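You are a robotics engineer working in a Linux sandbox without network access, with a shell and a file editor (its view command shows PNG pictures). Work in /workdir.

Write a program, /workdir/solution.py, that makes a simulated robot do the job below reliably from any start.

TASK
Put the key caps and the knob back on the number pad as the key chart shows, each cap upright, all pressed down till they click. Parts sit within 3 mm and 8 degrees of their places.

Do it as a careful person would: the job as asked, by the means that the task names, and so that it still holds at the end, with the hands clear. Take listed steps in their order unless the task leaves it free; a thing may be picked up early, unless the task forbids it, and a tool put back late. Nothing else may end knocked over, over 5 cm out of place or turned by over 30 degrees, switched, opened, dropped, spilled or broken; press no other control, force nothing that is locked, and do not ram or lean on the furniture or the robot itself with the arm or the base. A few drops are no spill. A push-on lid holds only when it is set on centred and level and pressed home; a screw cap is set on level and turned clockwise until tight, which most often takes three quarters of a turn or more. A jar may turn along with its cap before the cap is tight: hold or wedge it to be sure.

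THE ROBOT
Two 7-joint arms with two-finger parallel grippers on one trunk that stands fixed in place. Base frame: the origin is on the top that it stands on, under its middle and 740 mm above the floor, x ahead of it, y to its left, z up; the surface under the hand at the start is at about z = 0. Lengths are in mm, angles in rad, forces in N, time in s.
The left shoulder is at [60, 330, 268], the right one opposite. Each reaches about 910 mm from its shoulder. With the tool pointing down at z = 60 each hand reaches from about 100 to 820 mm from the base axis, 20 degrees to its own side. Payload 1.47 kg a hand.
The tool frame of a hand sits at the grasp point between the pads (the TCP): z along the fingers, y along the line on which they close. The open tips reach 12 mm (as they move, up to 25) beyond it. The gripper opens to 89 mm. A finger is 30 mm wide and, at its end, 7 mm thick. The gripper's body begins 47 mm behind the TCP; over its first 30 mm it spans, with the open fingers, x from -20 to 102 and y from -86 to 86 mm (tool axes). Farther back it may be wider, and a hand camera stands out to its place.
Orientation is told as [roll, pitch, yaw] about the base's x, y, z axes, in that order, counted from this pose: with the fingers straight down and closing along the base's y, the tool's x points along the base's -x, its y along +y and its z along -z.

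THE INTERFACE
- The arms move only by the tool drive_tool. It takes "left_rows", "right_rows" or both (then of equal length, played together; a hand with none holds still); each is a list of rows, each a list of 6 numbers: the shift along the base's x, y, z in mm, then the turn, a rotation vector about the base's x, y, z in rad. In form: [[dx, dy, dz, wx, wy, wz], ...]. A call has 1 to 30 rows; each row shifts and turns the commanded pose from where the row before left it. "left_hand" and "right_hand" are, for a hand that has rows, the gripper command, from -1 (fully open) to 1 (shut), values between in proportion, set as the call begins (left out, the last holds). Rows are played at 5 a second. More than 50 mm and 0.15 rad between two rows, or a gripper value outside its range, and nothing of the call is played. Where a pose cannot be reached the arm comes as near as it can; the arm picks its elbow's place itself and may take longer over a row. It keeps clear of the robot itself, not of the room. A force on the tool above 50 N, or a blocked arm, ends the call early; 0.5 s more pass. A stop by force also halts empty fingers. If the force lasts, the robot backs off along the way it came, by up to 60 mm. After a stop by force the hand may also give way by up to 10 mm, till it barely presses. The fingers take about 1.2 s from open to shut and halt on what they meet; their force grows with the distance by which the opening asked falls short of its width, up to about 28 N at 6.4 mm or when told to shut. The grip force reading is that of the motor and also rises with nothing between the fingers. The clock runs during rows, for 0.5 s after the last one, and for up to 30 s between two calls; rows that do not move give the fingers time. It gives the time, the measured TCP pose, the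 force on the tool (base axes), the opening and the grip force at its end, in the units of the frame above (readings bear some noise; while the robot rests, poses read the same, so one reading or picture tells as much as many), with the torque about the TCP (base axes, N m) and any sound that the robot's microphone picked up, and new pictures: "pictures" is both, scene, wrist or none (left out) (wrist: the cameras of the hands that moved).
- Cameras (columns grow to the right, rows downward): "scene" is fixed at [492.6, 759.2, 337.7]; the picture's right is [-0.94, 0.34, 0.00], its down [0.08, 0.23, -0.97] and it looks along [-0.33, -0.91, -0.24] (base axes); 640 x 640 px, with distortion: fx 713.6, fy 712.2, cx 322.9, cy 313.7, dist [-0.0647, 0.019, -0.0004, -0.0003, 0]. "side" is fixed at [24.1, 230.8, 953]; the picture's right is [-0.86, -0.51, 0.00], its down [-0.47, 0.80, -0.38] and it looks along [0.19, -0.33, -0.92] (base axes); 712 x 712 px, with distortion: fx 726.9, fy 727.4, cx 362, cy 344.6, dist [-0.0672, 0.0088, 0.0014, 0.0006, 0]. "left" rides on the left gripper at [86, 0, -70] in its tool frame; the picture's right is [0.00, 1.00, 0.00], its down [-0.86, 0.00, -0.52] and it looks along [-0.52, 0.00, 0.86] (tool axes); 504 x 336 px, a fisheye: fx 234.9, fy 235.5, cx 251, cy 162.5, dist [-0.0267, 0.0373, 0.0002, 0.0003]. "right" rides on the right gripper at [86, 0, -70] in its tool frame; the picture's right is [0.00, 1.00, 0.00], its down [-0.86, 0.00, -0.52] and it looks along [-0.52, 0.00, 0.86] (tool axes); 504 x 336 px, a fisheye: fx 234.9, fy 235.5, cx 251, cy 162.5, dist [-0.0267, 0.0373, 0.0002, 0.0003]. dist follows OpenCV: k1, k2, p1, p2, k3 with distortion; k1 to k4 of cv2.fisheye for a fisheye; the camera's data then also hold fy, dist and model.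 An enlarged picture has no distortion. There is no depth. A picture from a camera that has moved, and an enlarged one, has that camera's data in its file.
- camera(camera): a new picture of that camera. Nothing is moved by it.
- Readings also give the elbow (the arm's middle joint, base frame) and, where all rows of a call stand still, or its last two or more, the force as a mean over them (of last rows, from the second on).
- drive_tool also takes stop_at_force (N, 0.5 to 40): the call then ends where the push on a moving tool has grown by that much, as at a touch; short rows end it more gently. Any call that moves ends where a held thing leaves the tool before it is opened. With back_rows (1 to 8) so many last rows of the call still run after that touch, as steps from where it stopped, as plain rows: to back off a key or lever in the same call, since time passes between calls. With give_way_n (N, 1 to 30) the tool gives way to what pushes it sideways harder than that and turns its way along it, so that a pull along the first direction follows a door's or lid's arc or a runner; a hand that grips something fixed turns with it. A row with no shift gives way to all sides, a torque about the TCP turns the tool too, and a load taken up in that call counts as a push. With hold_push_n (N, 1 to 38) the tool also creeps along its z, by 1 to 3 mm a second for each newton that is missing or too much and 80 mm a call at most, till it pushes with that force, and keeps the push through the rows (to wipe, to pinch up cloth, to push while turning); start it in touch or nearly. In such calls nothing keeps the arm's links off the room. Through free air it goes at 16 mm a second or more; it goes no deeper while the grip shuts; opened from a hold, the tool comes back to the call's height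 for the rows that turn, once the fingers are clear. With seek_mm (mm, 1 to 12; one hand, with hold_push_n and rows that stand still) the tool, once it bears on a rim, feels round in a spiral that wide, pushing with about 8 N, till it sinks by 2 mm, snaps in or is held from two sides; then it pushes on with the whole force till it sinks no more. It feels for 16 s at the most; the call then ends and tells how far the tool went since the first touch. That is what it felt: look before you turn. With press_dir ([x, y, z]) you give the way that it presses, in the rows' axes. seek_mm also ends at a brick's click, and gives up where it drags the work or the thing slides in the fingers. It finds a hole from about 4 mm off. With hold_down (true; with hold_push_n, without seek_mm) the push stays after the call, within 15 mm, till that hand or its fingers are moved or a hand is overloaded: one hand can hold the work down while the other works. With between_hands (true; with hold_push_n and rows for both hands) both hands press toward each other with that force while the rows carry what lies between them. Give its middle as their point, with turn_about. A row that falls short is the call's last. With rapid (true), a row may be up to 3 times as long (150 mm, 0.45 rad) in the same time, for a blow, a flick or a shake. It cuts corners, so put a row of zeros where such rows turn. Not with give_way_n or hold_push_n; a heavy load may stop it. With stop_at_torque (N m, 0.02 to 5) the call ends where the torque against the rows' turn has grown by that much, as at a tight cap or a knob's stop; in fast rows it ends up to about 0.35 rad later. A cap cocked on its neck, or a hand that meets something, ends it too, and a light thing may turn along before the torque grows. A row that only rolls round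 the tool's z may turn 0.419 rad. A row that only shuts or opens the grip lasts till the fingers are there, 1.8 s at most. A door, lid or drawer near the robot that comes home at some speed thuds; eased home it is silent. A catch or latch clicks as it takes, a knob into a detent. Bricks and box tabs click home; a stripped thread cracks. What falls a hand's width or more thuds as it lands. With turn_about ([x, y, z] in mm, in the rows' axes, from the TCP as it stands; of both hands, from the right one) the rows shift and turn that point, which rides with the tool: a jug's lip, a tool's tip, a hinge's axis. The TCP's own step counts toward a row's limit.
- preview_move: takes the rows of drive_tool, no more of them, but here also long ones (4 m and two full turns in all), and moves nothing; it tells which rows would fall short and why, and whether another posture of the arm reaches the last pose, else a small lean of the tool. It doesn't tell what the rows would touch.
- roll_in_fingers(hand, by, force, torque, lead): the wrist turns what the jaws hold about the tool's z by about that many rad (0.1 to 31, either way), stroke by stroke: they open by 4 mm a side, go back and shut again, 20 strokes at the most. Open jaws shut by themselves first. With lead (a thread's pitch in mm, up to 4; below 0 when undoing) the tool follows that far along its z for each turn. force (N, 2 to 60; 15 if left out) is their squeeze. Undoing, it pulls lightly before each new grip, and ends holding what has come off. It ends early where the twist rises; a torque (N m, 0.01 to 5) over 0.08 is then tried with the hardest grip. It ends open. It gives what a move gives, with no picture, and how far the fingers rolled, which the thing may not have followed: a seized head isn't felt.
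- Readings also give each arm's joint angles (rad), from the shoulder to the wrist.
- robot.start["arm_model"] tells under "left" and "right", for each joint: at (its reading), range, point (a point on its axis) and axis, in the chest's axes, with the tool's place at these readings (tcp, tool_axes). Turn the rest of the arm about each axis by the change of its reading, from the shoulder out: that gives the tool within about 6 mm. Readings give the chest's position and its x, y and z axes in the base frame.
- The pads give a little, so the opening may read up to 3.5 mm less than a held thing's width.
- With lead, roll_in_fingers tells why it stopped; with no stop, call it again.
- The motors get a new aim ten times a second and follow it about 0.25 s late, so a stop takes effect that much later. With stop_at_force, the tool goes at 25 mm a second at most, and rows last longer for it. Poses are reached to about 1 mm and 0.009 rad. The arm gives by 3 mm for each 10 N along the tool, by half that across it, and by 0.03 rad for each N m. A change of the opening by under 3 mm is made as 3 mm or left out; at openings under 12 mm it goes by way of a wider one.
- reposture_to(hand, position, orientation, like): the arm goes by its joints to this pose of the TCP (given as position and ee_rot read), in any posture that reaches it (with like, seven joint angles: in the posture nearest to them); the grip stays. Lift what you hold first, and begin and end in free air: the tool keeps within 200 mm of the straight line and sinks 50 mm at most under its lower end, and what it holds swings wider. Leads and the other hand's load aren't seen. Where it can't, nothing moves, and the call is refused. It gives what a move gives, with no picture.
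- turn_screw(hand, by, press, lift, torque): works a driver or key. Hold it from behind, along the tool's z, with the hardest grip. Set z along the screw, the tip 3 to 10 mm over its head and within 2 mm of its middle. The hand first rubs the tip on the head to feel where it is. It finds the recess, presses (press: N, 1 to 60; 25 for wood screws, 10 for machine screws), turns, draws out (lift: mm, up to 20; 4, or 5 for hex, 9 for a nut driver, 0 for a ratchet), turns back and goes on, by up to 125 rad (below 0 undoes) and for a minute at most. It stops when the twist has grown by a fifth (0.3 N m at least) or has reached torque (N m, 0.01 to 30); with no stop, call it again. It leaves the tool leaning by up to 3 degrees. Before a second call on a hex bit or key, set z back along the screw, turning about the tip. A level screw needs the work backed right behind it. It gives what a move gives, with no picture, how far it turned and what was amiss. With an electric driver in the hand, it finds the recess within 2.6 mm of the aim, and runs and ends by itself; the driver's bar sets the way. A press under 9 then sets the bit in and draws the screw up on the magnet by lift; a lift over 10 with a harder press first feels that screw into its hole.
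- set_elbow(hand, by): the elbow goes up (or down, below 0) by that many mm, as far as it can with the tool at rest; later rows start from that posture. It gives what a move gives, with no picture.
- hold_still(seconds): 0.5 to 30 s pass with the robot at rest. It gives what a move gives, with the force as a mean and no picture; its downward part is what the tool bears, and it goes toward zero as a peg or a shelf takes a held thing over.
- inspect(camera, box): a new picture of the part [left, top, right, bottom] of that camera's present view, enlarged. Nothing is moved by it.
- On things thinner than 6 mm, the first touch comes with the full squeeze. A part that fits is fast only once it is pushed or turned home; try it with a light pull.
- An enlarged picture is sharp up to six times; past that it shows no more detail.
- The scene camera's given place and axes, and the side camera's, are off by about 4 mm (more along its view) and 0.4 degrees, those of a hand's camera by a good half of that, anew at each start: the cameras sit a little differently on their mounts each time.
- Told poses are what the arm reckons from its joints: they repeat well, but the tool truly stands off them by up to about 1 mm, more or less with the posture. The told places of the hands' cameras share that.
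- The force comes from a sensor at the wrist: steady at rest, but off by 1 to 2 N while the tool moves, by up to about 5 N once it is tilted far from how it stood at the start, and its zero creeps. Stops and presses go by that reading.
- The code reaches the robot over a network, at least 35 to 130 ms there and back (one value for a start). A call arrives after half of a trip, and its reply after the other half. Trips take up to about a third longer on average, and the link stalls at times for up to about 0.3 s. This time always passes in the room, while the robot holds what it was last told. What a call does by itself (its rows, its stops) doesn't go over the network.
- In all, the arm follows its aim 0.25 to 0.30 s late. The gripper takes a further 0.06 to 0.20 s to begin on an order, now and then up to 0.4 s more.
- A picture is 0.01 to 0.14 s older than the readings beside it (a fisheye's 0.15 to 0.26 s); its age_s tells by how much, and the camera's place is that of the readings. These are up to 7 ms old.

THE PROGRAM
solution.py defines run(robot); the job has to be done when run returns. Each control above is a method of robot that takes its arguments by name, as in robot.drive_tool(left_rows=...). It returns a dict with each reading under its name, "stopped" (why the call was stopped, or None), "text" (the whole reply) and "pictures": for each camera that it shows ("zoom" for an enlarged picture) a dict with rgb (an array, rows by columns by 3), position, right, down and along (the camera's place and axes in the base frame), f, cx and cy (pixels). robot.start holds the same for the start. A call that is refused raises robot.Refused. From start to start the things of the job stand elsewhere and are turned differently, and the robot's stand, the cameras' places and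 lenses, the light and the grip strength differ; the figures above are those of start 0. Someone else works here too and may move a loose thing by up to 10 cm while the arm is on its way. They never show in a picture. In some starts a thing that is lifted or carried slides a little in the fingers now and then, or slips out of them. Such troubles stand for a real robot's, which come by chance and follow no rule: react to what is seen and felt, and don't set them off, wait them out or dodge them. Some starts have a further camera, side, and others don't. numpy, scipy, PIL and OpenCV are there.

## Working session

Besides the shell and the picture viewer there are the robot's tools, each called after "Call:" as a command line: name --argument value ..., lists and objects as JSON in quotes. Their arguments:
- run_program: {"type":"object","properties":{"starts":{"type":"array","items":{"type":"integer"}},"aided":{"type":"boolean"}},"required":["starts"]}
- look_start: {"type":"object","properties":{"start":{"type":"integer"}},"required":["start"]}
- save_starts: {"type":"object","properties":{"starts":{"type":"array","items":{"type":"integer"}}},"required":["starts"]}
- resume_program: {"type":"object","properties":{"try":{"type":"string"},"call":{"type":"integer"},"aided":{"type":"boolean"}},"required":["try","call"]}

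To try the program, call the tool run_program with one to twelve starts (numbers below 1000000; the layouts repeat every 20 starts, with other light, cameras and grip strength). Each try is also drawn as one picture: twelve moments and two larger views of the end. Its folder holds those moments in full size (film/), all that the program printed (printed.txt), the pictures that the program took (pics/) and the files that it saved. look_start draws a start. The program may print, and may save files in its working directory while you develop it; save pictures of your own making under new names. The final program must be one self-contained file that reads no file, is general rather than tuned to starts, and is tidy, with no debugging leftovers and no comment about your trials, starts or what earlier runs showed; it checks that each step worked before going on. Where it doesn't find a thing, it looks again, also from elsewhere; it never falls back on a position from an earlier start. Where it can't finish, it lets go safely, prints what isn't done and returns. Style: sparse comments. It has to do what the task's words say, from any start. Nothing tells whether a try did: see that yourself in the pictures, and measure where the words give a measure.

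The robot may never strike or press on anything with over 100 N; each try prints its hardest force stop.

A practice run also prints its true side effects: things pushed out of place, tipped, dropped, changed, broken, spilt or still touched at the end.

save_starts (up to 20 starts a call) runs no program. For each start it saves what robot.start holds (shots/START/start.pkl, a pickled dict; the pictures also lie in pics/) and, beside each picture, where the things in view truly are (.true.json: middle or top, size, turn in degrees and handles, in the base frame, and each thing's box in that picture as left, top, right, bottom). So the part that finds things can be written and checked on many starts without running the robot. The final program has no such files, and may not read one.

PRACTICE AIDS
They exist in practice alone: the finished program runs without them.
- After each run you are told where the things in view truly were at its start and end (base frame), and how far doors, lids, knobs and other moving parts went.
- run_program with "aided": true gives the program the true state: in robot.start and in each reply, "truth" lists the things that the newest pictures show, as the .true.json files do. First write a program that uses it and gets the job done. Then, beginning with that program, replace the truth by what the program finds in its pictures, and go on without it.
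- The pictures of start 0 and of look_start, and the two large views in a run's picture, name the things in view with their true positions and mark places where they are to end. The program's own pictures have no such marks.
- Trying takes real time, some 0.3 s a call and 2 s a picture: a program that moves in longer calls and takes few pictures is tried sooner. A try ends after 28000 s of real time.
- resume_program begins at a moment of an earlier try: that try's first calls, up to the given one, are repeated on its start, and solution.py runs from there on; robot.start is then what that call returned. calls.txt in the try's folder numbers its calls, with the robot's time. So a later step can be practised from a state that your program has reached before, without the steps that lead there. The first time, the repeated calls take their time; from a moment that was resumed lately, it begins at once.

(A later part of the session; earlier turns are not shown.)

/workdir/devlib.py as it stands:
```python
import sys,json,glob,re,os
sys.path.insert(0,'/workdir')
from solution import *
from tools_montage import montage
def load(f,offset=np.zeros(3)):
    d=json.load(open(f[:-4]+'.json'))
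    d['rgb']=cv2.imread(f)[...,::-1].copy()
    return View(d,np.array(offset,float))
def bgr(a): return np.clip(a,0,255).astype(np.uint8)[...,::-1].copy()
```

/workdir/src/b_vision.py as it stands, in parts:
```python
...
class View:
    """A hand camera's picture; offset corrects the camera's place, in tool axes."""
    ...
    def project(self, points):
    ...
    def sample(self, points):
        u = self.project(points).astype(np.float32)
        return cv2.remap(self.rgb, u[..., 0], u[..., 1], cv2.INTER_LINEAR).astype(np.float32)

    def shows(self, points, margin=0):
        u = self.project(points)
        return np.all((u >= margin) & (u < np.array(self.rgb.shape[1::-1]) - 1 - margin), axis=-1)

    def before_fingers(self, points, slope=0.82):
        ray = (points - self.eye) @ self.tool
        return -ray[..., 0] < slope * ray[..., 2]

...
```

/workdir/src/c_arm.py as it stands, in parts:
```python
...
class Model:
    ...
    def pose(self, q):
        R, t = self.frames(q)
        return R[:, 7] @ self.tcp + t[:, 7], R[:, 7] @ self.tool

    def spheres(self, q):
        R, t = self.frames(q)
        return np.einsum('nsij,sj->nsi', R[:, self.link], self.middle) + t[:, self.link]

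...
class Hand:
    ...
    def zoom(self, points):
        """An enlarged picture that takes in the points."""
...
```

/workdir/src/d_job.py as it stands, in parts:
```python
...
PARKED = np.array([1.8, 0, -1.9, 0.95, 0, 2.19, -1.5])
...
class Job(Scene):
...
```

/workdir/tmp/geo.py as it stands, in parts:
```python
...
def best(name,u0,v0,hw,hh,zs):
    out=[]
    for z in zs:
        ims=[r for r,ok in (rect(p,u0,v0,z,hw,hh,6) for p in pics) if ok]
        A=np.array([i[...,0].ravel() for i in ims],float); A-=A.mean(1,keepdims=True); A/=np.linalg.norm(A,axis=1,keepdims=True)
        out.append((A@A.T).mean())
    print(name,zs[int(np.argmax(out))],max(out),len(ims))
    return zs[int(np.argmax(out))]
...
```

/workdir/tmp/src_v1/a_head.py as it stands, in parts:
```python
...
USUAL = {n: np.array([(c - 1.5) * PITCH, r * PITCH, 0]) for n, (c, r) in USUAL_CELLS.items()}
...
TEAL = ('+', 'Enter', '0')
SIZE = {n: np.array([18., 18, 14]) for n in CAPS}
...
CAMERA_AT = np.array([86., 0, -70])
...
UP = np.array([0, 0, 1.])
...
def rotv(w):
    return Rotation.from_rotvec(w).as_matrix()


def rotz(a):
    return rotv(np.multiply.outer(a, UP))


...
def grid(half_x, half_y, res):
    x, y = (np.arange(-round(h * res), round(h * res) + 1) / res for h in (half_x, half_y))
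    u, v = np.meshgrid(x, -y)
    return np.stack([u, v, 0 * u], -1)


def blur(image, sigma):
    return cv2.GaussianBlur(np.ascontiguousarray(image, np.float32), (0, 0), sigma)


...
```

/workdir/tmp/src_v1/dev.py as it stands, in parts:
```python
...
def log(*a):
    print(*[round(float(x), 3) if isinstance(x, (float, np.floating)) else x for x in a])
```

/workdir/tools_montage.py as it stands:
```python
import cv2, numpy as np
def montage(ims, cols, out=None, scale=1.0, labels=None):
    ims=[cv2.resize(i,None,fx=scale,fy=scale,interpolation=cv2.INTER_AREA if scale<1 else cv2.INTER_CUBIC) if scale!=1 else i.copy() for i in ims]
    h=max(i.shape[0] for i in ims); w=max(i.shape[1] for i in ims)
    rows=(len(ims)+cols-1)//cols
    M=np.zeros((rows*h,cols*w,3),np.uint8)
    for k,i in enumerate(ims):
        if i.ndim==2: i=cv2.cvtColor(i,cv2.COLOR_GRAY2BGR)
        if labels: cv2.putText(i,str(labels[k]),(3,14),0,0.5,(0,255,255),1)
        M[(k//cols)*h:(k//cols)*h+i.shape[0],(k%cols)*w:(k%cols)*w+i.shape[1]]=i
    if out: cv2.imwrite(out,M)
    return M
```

```bash
cd /workdir && ls runs/016_start7 && python3 - <<'E'
from devlib import *
import pickle
ims=[];labs=[]
for s in (7,9,14):
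    fs=sorted(glob.glob(f'runs/016_start{s}/drop*.pkl'),key=lambda f:int(re.findall(r'drop(\d+)',f)[0]))
    ds=[pickle.load(open(f,'rb')) for f in fs]
    d=[d for d in ds if d['wide']][-1]
    for v in d['wide'][:3]: ims.append(bgr(v['rgb'])); labs.append(str(s))
montage(ims,3,'tmp/m.png',0.85,labs)
E
grep -h -E "^drop|left the tool.*'\]" runs/016_start14/printed.txt | head -4 | cut -c1-200; grep -h -E "^drop" runs/016_start7/printed.txt | head -5 | cut -c1-200
```

```text
calls.txt
drop10.pkl
drop2.pkl
drop3.pkl
drop4.pkl
drop5.pkl
drop6.pkl
drop7.pkl
drop8.pkl
drop9.pkl
film
film.png
pics
printed.txt
solution.py
    ['stopped in row 14 (left hand): the held thing left the tool; the commanded pose is now the measured one'] [348.8  49.8  99.7]
drop 1 0 False 0.9 [200. -95.  14.] [([360.0, 9.0, 25.0], -98.0, 0), ([357.0, -10.0, 25.0], -97.0, 0), ([403.0, 74.0, 7.0], 80.0, 0)]
drop 2 3 True 0.0 [329.87 -41.45   0.21] []
drop 3 1 False 0.9 [275. 100.  14.] [([336.0, 50.0, 7.0], 114.0, 180)]
drop 2 9 True 0.5 [346.78 -33.38   0.21] [([335.0, -53.0, 25.0], -165.0, 97), ([455.0, -306.0, 7.0], -123.0, 0)]
drop 3 8 False 0.9 [245. 100.  14.] [([244.0, 9.0, 8.0], -15.0, 97)]
drop 4 1 True 0.5 [300.77 -56.88   0.21] [([312.0, -7.0, 26.0], -70.0, 99)]
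drop 5 - True 0.9 [404.29 -29.97   0.21] [([458.0, -11.0, 7.0], -110.0, 0)]
drop 6 5 False 0.6 [200. -80.  14.] [([94.0, -49.0, 8.0], -10.0, 97)]
```

View /workdir/tmp/m.png

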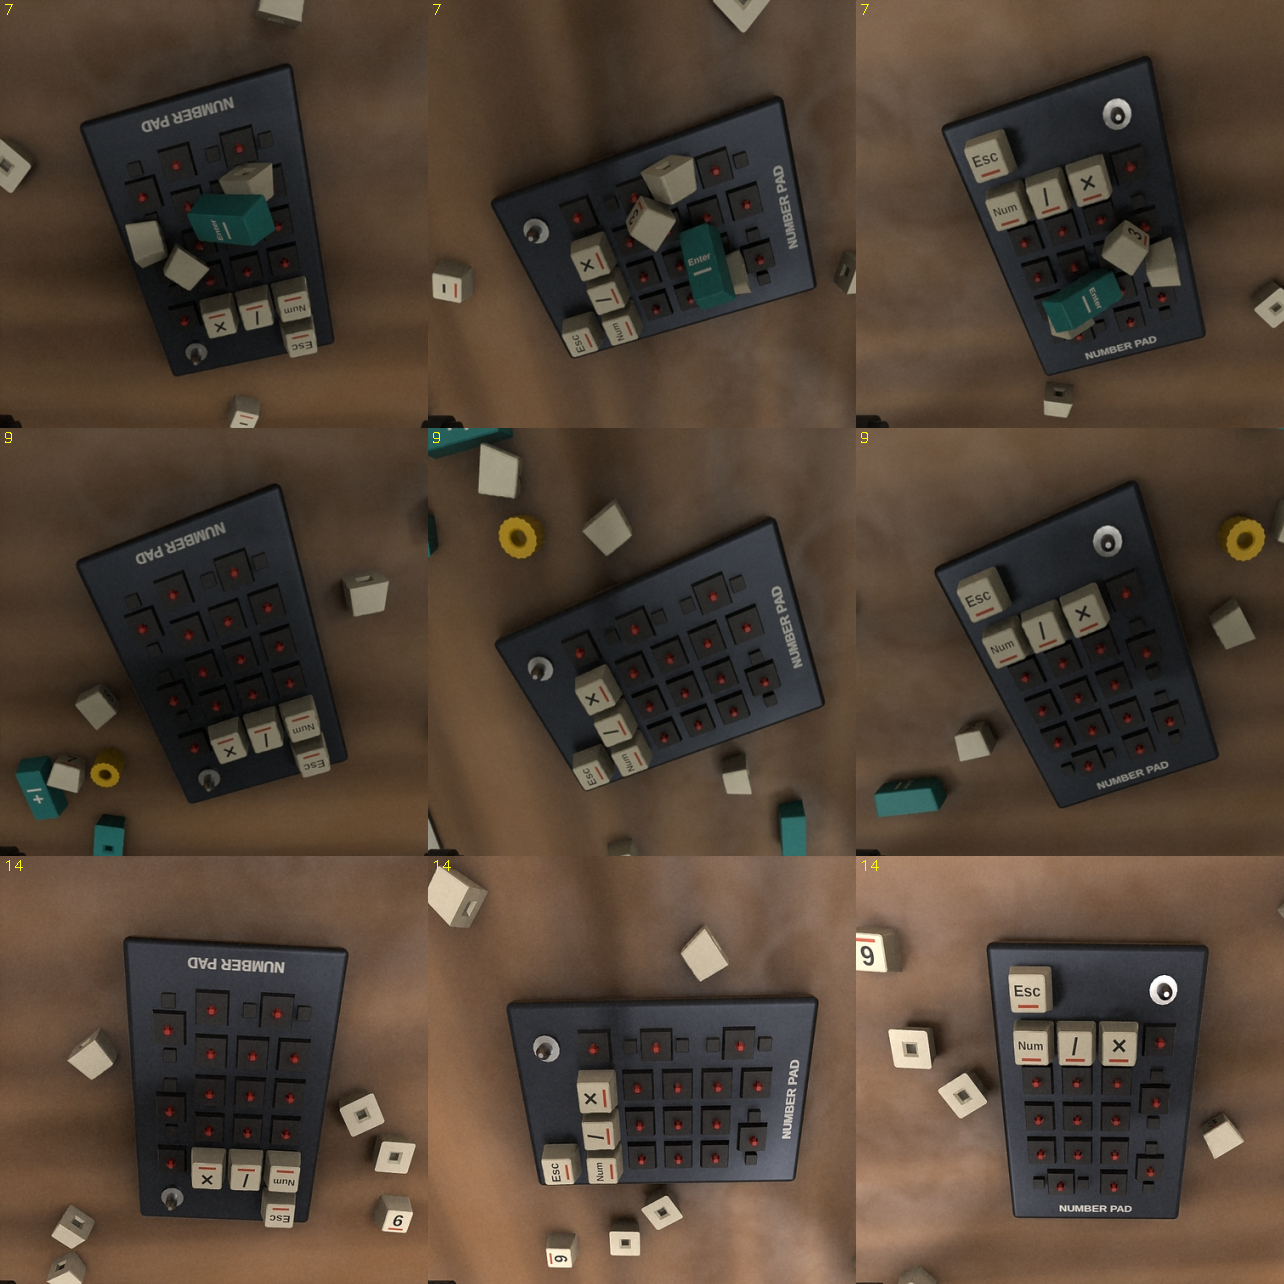

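```bash
cd /workdir && python3 - <<'E'
from devlib import *
import pickle
class R: pass
r=R(); r.start=pickle.load(open('shots/5/start.pkl','rb'))
job=Job(r); h=job.hands[1]
q=np.array([[0.85,-0.13,-0.96,1.36,0.07,2.04,-1.7]])
print(h.model.pose(q)[0], h.model.pose(PARKED[None])[0])
S=h.model.spheres(q)[0]
print((S-h.model.radius[:,None]).min(0),(S+h.model.radius[:,None]).max(0))
ims=[]
for cam in ('scene','side'):
    if cam not in r.start['pictures']: continue
    p=r.start['pictures'][cam]; v=View(p); im=bgr(p['rgb'])
    for s,rad in zip(S,h.model.radius):
        u=v.project(s); cv2.circle(im,(int(u[0]),int(u[1])),int(rad*v.focal[0]/((s-v.eye)@v.R[:,2])),(0,0,255),1)
    ims.append(cv2.resize(im,(640,640)))
ims.append(cv2.resize(bgr(r.start['pictures']['right']['rgb']),(640,426)))
montage(ims,3,'tmp/m.png',0.8,None)
E
ls runs/014_start5/film
```

```text
[[ 424.28 -373.37  479.8 ]] [[ 420.64 -366.05  576.62]]
[ -51.69 -479.51  -55.  ] [ 509.91 -230.5   781.6 ]
00_0s.png
01_38s.png
02_62s.png
03_99s.png
04_139s.png
05_194s.png
06_242s.png
07_336s.png
08_471s.png
09_615s.png
10_684s.png
11_799s.png
```

View /workdir/tmp/m.png

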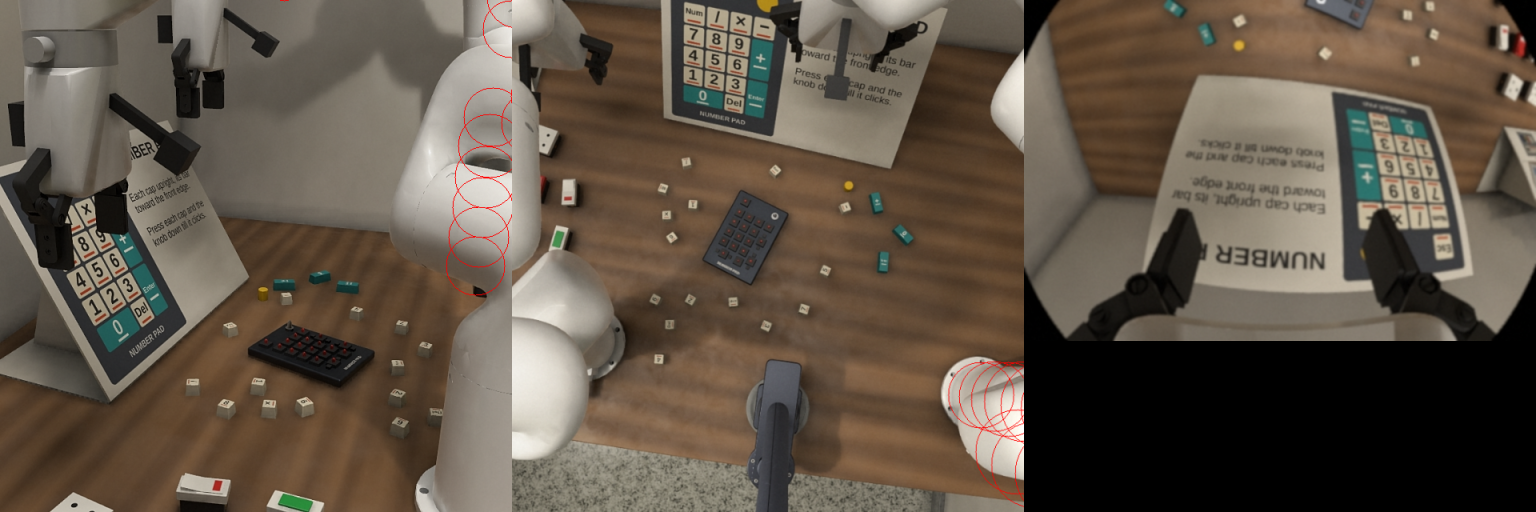

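```bash
cd /workdir && python3 - <<'E'
from devlib import *
import pickle
ims=[];labs=[]
for s in range(20):
    st=pickle.load(open(f'shots/{s}/start.pkl','rb'))
    v=View(st['pictures']['right'])
    g=grid(300,250,0.5)+[400,-600,0]
    im=v.sample(g)
    v2=View(st['pictures']['scene']); im2=v2.sample(g)
    # junction: first row (going to -y) where warmth drops, from the scene picture
    w=np.log(im2[...,0]+3)-np.log(im2[...,2]+3)
    col=w[:,100:200].mean(1); ref=col[:20].mean()
    k=np.argmax(col<ref-0.2) if (col<ref-0.2).any() else -1
    w=np.log(im[...,0]+3)-np.log(im[...,2]+3)
    col=w[:,100:180].mean(1); ref=col[:20].mean()
    k2=np.argmax(col<ref-0.2) if (col<ref-0.2).any() else -1
    print(s,g[k,0,1],g[k2,0,1],end=' | ')
    ims.append(bgr(im*1.5)); labs.append(str(s))
montage(ims,5,'tmp/m.png',0.8,labs)
class R: pass
r=R(); r.start=st
job=Job(r)
print()
for h in job.hands:
    for q7 in (-1.5,0,1.5):
        q=PARKED.copy(); q[6]=q7
        S=h.model.spheres(q[None])[0]; rad=h.model.radius[:,None]
        p,a=h.model.pose(q[None])
        print(h.side,q7,p[0].round(),(p[0]+a[0]@CAMERA_AT).round(),(S-rad).min(0).round(),(S+rad).max(0).round())
E
```

```text
0 -584.0 -586.0 | 1 -478.0 -486.0 | 2 -570.0 -586.0 | 3 -594.0 -586.0 | 4 -552.0 -590.0 | 5 -486.0 -480.0 | 6 -554.0 -586.0 | 7 -610.0 -588.0 | 8 -576.0 -582.0 | 9 -596.0 -588.0 | 10 -680.0 -632.0 | 11 -632.0 -634.0 | 12 -588.0 -596.0 | 13 -618.0 -640.0 | 14 -590.0 -600.0 | 15 -528.0 -536.0 | 16 -622.0 -586.0 | 17 -608.0 -584.0 | 18 -696.0 -850.0 | 19 -556.0 -540.0 | 
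left -1.5 [420. 366. 577.] [435. 281. 647.] [-66. 227. -55.] [483. 450. 869.]
left 0 [420. 366. 577.] [506. 375. 647.] [-66. 227. -55.] [530. 450. 869.]
left 1.5 [420. 366. 577.] [418. 452. 647.] [-66. 227. -55.] [483. 476. 869.]
right -1.5 [ 421. -366.  577.] [ 435. -281.  647.] [ -66. -450.  -55.] [ 483. -227.  869.]
right 0 [ 421. -366.  577.] [ 506. -374.  647.] [ -66. -450.  -55.] [ 530. -227.  869.]
right 1.5 [ 421. -366.  577.] [ 418. -452.  647.] [ -66. -476.  -55.] [ 484. -227.  869.]
```

View /workdir/tmp/m.png

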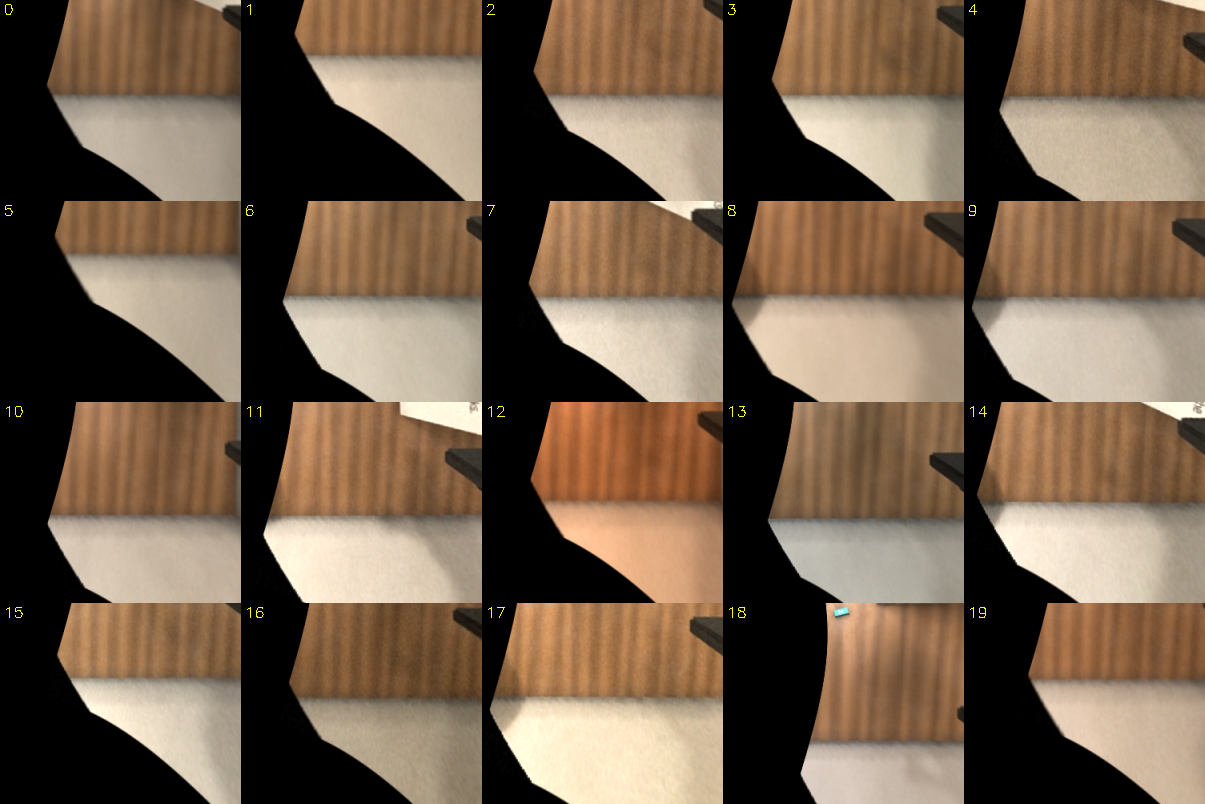

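```bash
cd /workdir && cat > tmp/t5.py <<'E'
from devlib import *
import pickle
np.set_printoptions(precision=2,suppress=True,linewidth=220)
def chroma(rgb):
    l=np.log(rgb+3); return l[...,[0,2]]-l[...,1:2]
ims=[];labs=[]
for d in ['runs/014_start5','runs/016_start8','runs/016_start12','runs/016_start17','runs/014_start2','runs/014_start4']:
    s=int(d.split('start')[1]); st=pickle.load(open(f'shots/{s}/start.pkl','rb'))
    v=View(st['pictures']['left']); g=grid(120,250,0.2)+[260,0,0]; ok=v.shows(g,5)&v.before_fingers(g)
    wood=np.median(chroma(v.sample(g))[ok],0); print(s,wood,ok.mean())
    fs=sorted(glob.glob(d+'/pics/*zoom.png'))[1:12]
    G=grid(310,410,1)+[310,0,14]; M=np.zeros(G.shape,np.float32); best=np.full(G.shape[:2],1e9)
    for f in fs:
        v=load(f)
        if v.eye[2]<370: continue
        u=v.project(G); sh=v.shows(G,2)&v.before_fingers(G); dist=abs(u-252).max(-1)
        m=sh&(dist<best); M[m]=v.sample(G)[m]; best[m]=dist[m]
    c=chroma(blur(M,0.7))-wood
    w=c[...,0]-c[...,1]
    ims.append(cv2.applyColorMap(np.clip((w+0.7)/1.0*255,0,255).astype(np.uint8),cv2.COLORMAP_JET)); labs.append(str(s))
    ims.append(bgr(M*1.4)); labs.append(str(s))
montage(ims[0::2]+ims[1::2],6,'tmp/m.png',0.5,labs[0::2]*2)
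E
python3 - < tmp/t5.py
```

```text
5 [ 0.3  -0.34] 0.3507779349363508
8 [ 0.29 -0.33] 0.4780763790664781
12 [ 0.27 -0.31] 0.4350373812891493
17 [ 0.3  -0.35] 0.5623358254192766
2 [ 0.3  -0.29] 0.46696302283289554
4 [ 0.25 -0.28] 0.5168720953728025
```

View /workdir/tmp/m.png

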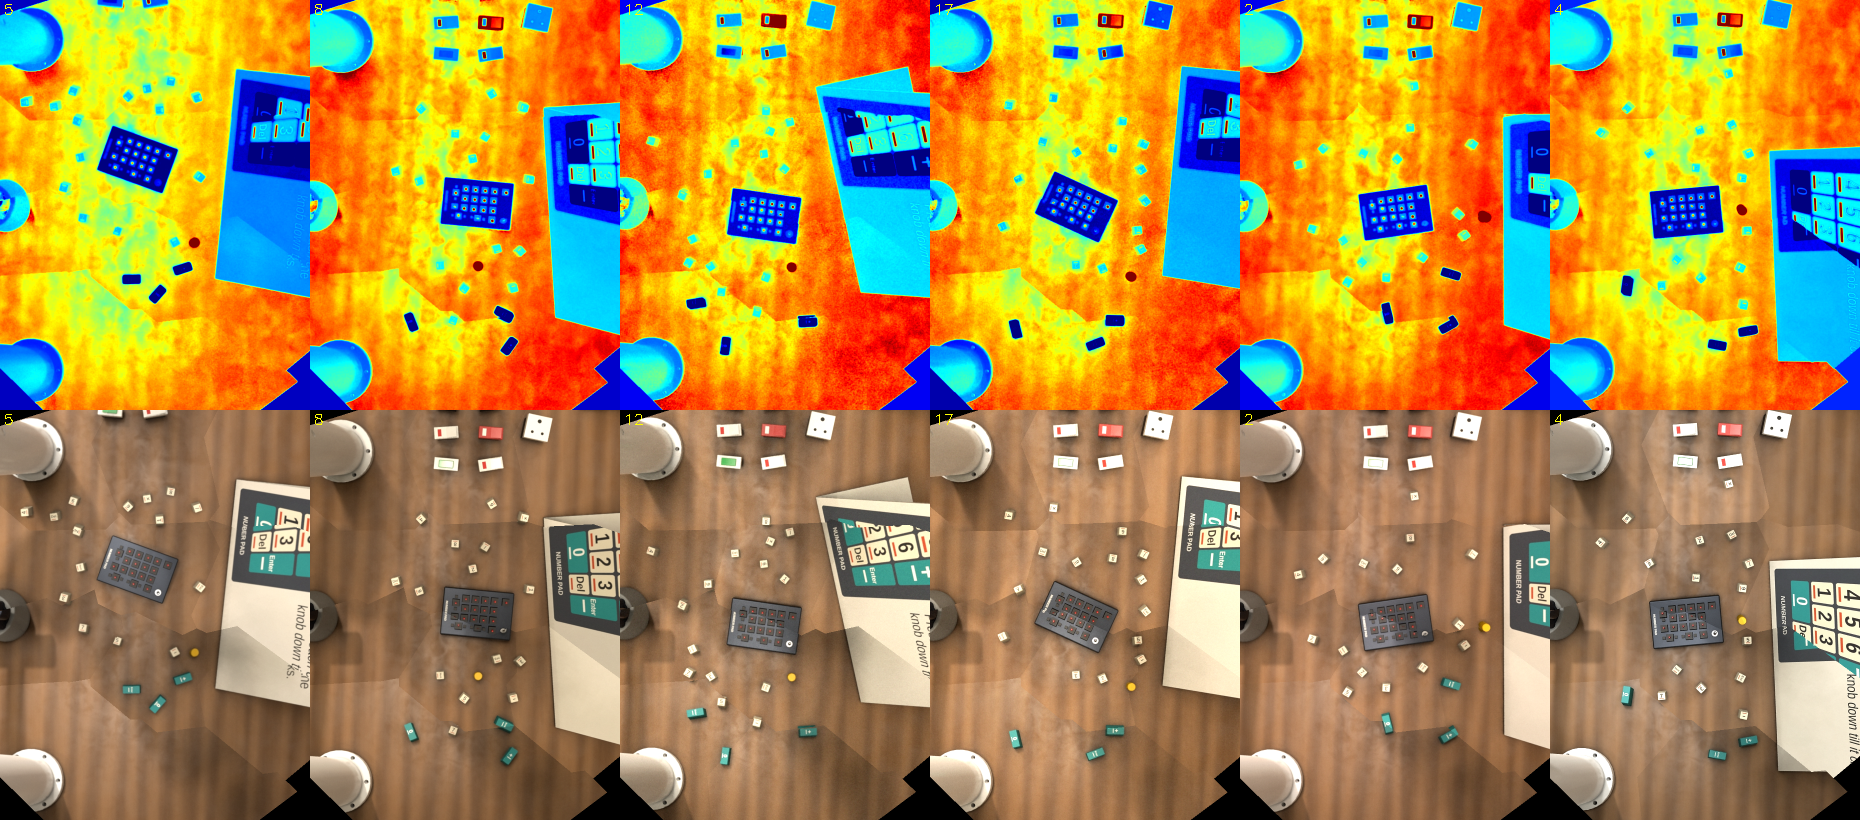

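```bash
cd /workdir && cat > droplib.py <<'E'
from devlib import *
import pickle
np.set_printoptions(precision=2,suppress=True,linewidth=220)
def wood_of(s,side='left'):
    st=pickle.load(open(f'shots/{s%20}/start.pkl','rb'))
    v=View(st['pictures'][side]); g=grid(120,250,0.2)+[260,0,0]; ok=v.shows(g,5)&v.before_fingers(g)
    l=np.log(v.sample(g)+3); return np.median((l[...,::2]-l[...,1:2])[ok],0)
def mk(d,wood):
    v=View.__new__(View); v.__dict__.update(d); v.wood=wood; return v
def drops(pat='runs/016_start*'):
    out=[]
    for r in sorted(glob.glob(pat)):
        s=int(r.split('start')[1]); w=wood_of(s)
        for f in sorted(glob.glob(r+'/drop*.pkl'),key=lambda f:int(re.findall(r'drop(\d+)',f)[0])):
            d=pickle.load(open(f,'rb')); d['id']=f"{s}.{re.findall(r'drop(.*).pkl',f)[0]}"
            d['close']=[mk(v,w) for v in d['close']]; d['wide']=[mk(v,w) for v in d['wide']]
            out.append(d)
    return out
E
python3 - <<'E'
from droplib import *
D=drops(); print([(d['id'],d['name'],len(d['close']),len(d['moved'])) for d in D])
ims=[];labs=[]
for d in D:
    if d['id'] in ('7.3','7.4','9.9','14.3','9.4'):
        for v in d['close'][:2]:
            l=np.log(blur(v.rgb,2)+3); c=l[...,::2]-l[...,1:2]-v.wood; w=c[...,0]-c[...,1]
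            g=blur(np.log(v.rgb.astype(np.float32)+6).mean(-1),2); e=np.hypot(*np.gradient(g))*7.5
            ims+= [bgr(v.rgb*1.3),cv2.applyColorMap(np.clip((w+0.7)*255,0,255).astype(np.uint8),cv2.COLORMAP_JET),cv2.cvtColor((255*e**2/(e**2+0.1**2)).astype(np.uint8),cv2.COLOR_GRAY2BGR)]; labs+=[d['id']]*3
montage(ims,6,'tmp/m.png',0.5,labs)
E
```

```text
[('14.1', '0', 4, 3), ('14.2', '3', 4, 0), ('14.3', '1', 4, 1), ('14.4', '-', 4, 1), ('14.6', '2', 4, 2), ('14.8', '9', 4, 1), ('14.10', 'Enter', 4, 2), ('14.11', '7', 4, 1), ('7.2', '9', 4, 2), ('7.3', '8', 4, 1), ('7.4', '1', 4, 1), ('7.5', '-', 4, 1), ('7.6', '5', 1, 1), ('7.7', '2', 4, 1), ('7.8', '7', 3, 1), ('7.9', 'Enter', 4, 0), ('7.10', '3', 4, 0), ('9.0', '5', 4, 2), ('9.1', '-', 4, 1), ('9.2', 'Enter', 4, 1), ('9.3', '9', 4, 1), ('9.4', '7', 4, 1), ('9.5', '0', 4, 1), ('9.6', '3', 4, 0), ('9.7', '8', 4, 1), ('9.8', '2', 4, 1), ('9.9', 'knob', 4, 1)]
```

View /workdir/tmp/m.png

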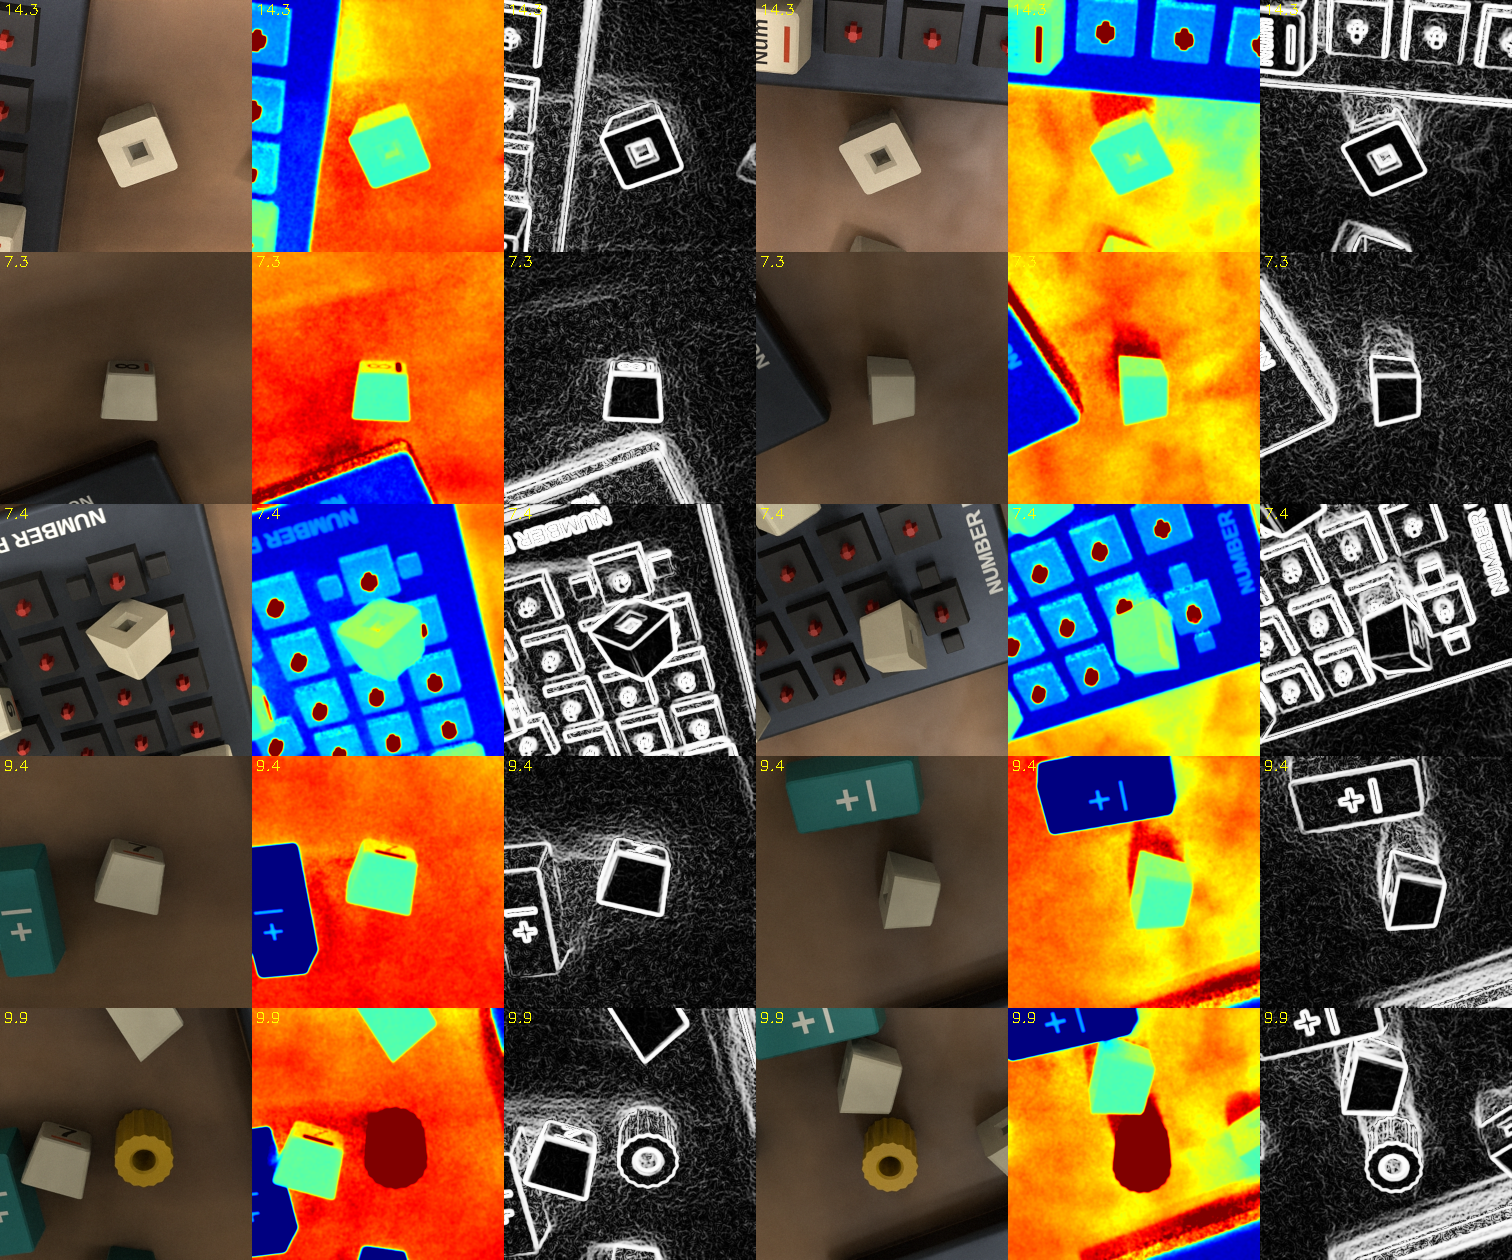

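```bash
cd /workdir && cat > tmp/fit1.py <<'E'
from droplib import *
import time

def colours(rgb, wood, floor):
    logs = np.log(rgb + 3)
    red, blue = np.moveaxis(logs[..., ::2] - logs[..., 1:2] - wood, -1, 0)
    teal, yellow = red < -0.55, (blue < -0.45) & (red > -0.35)
    pale = (rgb[..., 2] > 1.6 * floor + 4) & ~teal & ~yellow & (red - blue > -0.5)
    return {'teal': teal, 'yellow': yellow, 'cream': pale}

def colour(name): return 'yellow' if name == 'knob' else 'teal' if name in TEAL else 'cream'

def shape(name):
    """Points about a part's middle: on its blank faces and on its edges, each with the normals of two faces."""
    half = SIZE[name] / 2
    if name == 'knob':
        ring = rotz(np.arange(10) * np.pi / 5)[:, :, 0]
        foot, top, hole = ring * 8, ring * 8, ring * 3.5
    else:
        ring = np.array([[1, 1, 0], [-1, 1, 0], [-1, -1, 0], [1, -1, 0]])
        foot, top, hole = ring * half, ring * (half - 1.7), ring * 2.9
    foot, top, hole = foot - half[2] * UP, top + half[2] * UP, hole - half[2] * UP
    sides = np.cross(np.roll(foot, -1, 0) - foot, top - foot)
    sides /= np.linalg.norm(sides, axis=1, keepdims=True)
    steps = (0.5,) if name == 'knob' else (0.14, 0.5, 0.86)
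    faces, edges = [], []
    for k, n in enumerate(sides):
        for s in steps:
            a, b, c = (p[k] + s * (p[(k + 1) % len(p)] - p[k]) for p in (foot, top, hole))
            faces += [(a + h * (b - a), n, n) for h in (0.14, 0.5, 0.86)]
            faces += [(a + 0.3 * (c - a), -UP, -UP), (b * [0.6 if name == 'knob' else 0.88, 0.6 if name == 'knob' else 0.88, 1], UP, UP)]
            edges += [(a, n, -UP), (b, n, UP), (c, -UP, -UP)]
            if name != 'knob':
                edges.append((foot[k] + s * (top[k] - foot[k]), n, sides[k - 1]))
    return np.array(faces + edges, np.float32), len(faces)

def fit_shape(views, name, middle, reach, others, seed=0, N=2500):
    points, count = shape(name)
    rng = np.random.default_rng(seed)
    evidence = []
    for view in views:
        res = view.focal[0] / np.linalg.norm(view.eye - middle)
        rgb = blur(view.rgb, 0.25 * res)
        slope = np.hypot(*np.gradient(np.log(rgb.mean(-1) + 6))) * res
        edge = slope ** 2 / (slope ** 2 + 0.15 ** 2)
        match = colours(rgb, view.wood, np.percentile(rgb[..., 2], 35))[colour(name)]
        evidence.append((view, res, match * (1 - edge * (name != 'knob')), edge))
    def at(view, image, p):
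        u = view.project(p).astype(np.float32)
        return cv2.remap(image, u[..., 0], u[..., 1], cv2.INTER_LINEAR)
    def crowded(t):
        return (others.query(t.reshape(-1, 3))[0] < 12).reshape(t.shape[:-1]) if others else 0
    t = middle + rng.uniform(-1, 1, (200, 200, 3)) * reach
    score = sum(at(v, blur(face, 3 * res), t) for v, res, face, _ in evidence) - 9 * crowded(t)
    t = t.reshape(-1, 3)[np.argsort(-score.ravel())[:N]]
    R = Rotation.random(N, rng).as_matrix()
    quarter = Rotation.create_group('O').as_matrix()
    for sigma in np.geomspace(2.2, 0.3, 12):
        p, n1, n2 = (points[:, i] @ R.transpose(0, 2, 1) for i in range(3))
        p += t[:, None]
        total = np.zeros((2, len(t), len(points)))
        for view, res, face, edge in evidence:
            ray = view.eye - t; ray /= np.linalg.norm(ray, axis=1, keepdims=True)
            w = np.maximum(*(np.clip(4 * np.einsum('npi,ni->np', n, ray), 0, 1) * (0.2 + np.maximum(n[..., 2], 0)) for n in (n1, n2)))
            seen = np.c_[at(view, blur(face, sigma * res), p[:, :count]), at(view, blur(edge, sigma * res), p[:, count:])]
            total += w * seen, w
        score = sum(np.divide(*part.sum(2)) for part in np.split(total, [count], 2)) / 2 - crowded(t)
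        order = np.argsort(-score)
        best = score[order[0]], R[order[0]], t[order[0]]
        parents = order[(rng.random(N) ** 3 * N / 8).astype(int)]
        size = sigma * rng.random((N, 1)) * 1.4
        t = t[parents] + rng.normal(size=(N, 3)) * size
        R = rotv(rng.normal(size=(N, 3)) * size / 8) @ R[parents] @ quarter[rng.integers(24, size=N) * (rng.random(N) < 0.3)]
    return best

def draw(v, name, R, t):
    im = bgr(v.rgb * 1.3); pts, c = shape(name)
    ray = v.eye - t
    for p, n1, n2 in pts[c:]:
        if max(R @ n1 @ ray, R @ n2 @ ray) > 0:
            u = v.project(R @ p + t); cv2.circle(im, (int(u[0]), int(u[1])), 3, (0, 0, 255) if p[2] > 6.9 else (255, 0, 0) if p[2] < -6.9 else (0, 255, 0), -1)
    return im

if __name__ == '__main__':
    D = drops(); ims = []; labs = []
    for d in D:
        name = d['name']; cases = [(name, d['target'], [10, 10, 8])] if len(d['moved']) == 1 else [(name, d['target'], [35, 35, 14])]
        for name, target, reach in cases:
            pad = d['pad']
            others = [pad[:3] + rotz(pad[3]) @ USUAL[n] + 25 * UP for n in d['seated']] + [p[1] - 7 * UP for n, p in d['loose'].items() if n != name]
            t0 = time.time()
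            s, R, t = fit_shape(d['close'], name, np.array(target, float), np.array(reach), cKDTree(others))
            near = min(d['things'], key=lambda th: np.linalg.norm(th['centre'] - t))
            print(d['id'], name, round(s, 2), t, t - near['centre'], round(np.degrees(np.arccos(R[2, 2]))), near['tilt'], round(time.time() - t0, 1))
            ims.append(draw(d['close'][0], name, R, t)); labs.append(d['id'] + ' %.2f' % s)
    montage(ims, 7, 'tmp/m.png', 0.5, labs)
E
python3 - < tmp/fit1.py
```

```text
14.1 0 0.17 [244.08 -52.4   14.24] [-80.92 -37.4   -0.76] 142 0 1.8
14.2 3 0.54 [359.07  -4.01  13.52] [  2.07   5.99 -11.48] 79 0 1.4
14.3 1 0.73 [335.69  52.1    7.06] [-0.31  2.1   0.06] 178 180 1.5
14.4 - 0.68 [ 408.23 -111.27    7.49] [ 0.23  1.73 -0.51] 95 97 1.6
14.6 2 0.58 [402.4   75.79   6.41] [-0.6   1.79 -0.59] 2 0 1.5
14.8 9 0.77 [361.61  70.36   7.87] [0.61 1.36 0.87] 176 180 1.6
14.10 Enter 0.3 [311.69 -10.35  28.33] [-13.31   4.65  13.33] 141 0 1.5
14.11 7 0.64 [ 235.14 -240.26    6.59] [ 1.14  1.74 -0.41] 1 0 1.4
7.2 9 0.73 [335.59 -52.49  25.76] [0.59 0.51 0.76] 96 97 1.3
7.3 8 0.77 [244.08   9.98   8.36] [0.08 0.98 0.36] 95 97 1.5
7.4 1 0.73 [312.8   -5.88  26.73] [0.8  1.12 0.73] 98 99 1.5
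7.5 - 0.56 [457.82 -10.28   6.77] [-0.18  0.72 -0.23] 1 0 1.4
7.6 5 0.86 [ 89.15 -44.14   2.51] [-4.85  4.86 -5.49] 113 97 0.4
7.7 2 0.73 [ 300.63 -116.33    8.07] [0.63 0.67 1.07] 176 180 1.4
7.8 7 0.62 [ 159.01 -213.83    6.23] [ 1.01  1.17 -0.77] 89 0 1.1
7.9 Enter 0.7 [324.75 -14.52  33.92] [12.75 -8.52  7.92] 42 97 1.5
7.10 3 0.72 [347.36 -36.76  28.79] [12.36 17.24  3.79] 79 97 1.7
9.0 5 0.32 [283.87 -30.85  10.82] [-56.13  -8.85  -4.18] 130 0 1.6
9.1 - 0.59 [ 233.27 -248.      6.8 ] [ 0.27  0.   -0.2 ] 4 0 1.6
9.2 Enter 0.29 [382.55 100.05  -3.65] [ -0.45   0.05 -10.65] 87 0 1.6
9.3 9 0.77 [181.23  83.87   8.21] [0.23 0.87 0.21] 95 97 1.5
9.4 7 0.76 [ 397.21 -101.36    8.26] [0.21 0.64 0.26] 94 97 1.5
9.5 0 0.66 [ 400.83 -134.85   -3.58] [ -7.17  -0.85 -10.58] 88 0 1.6
9.6 3 0.25 [286.53 -84.28   4.05] [-53.47 -62.28 -10.95] 164 0 1.6
9.7 8 0.66 [356.42 -89.73   7.68] [ 0.42  0.27 -0.32] 97 97 1.5
9.8 2 0.76 [307.79  46.05   7.61] [ 0.79  1.05 -0.39] 95 97 1.5
9.9 knob 0.9 [394.19 -91.74   9.46] [0.19 0.26 0.46] 179 180 1.2
```

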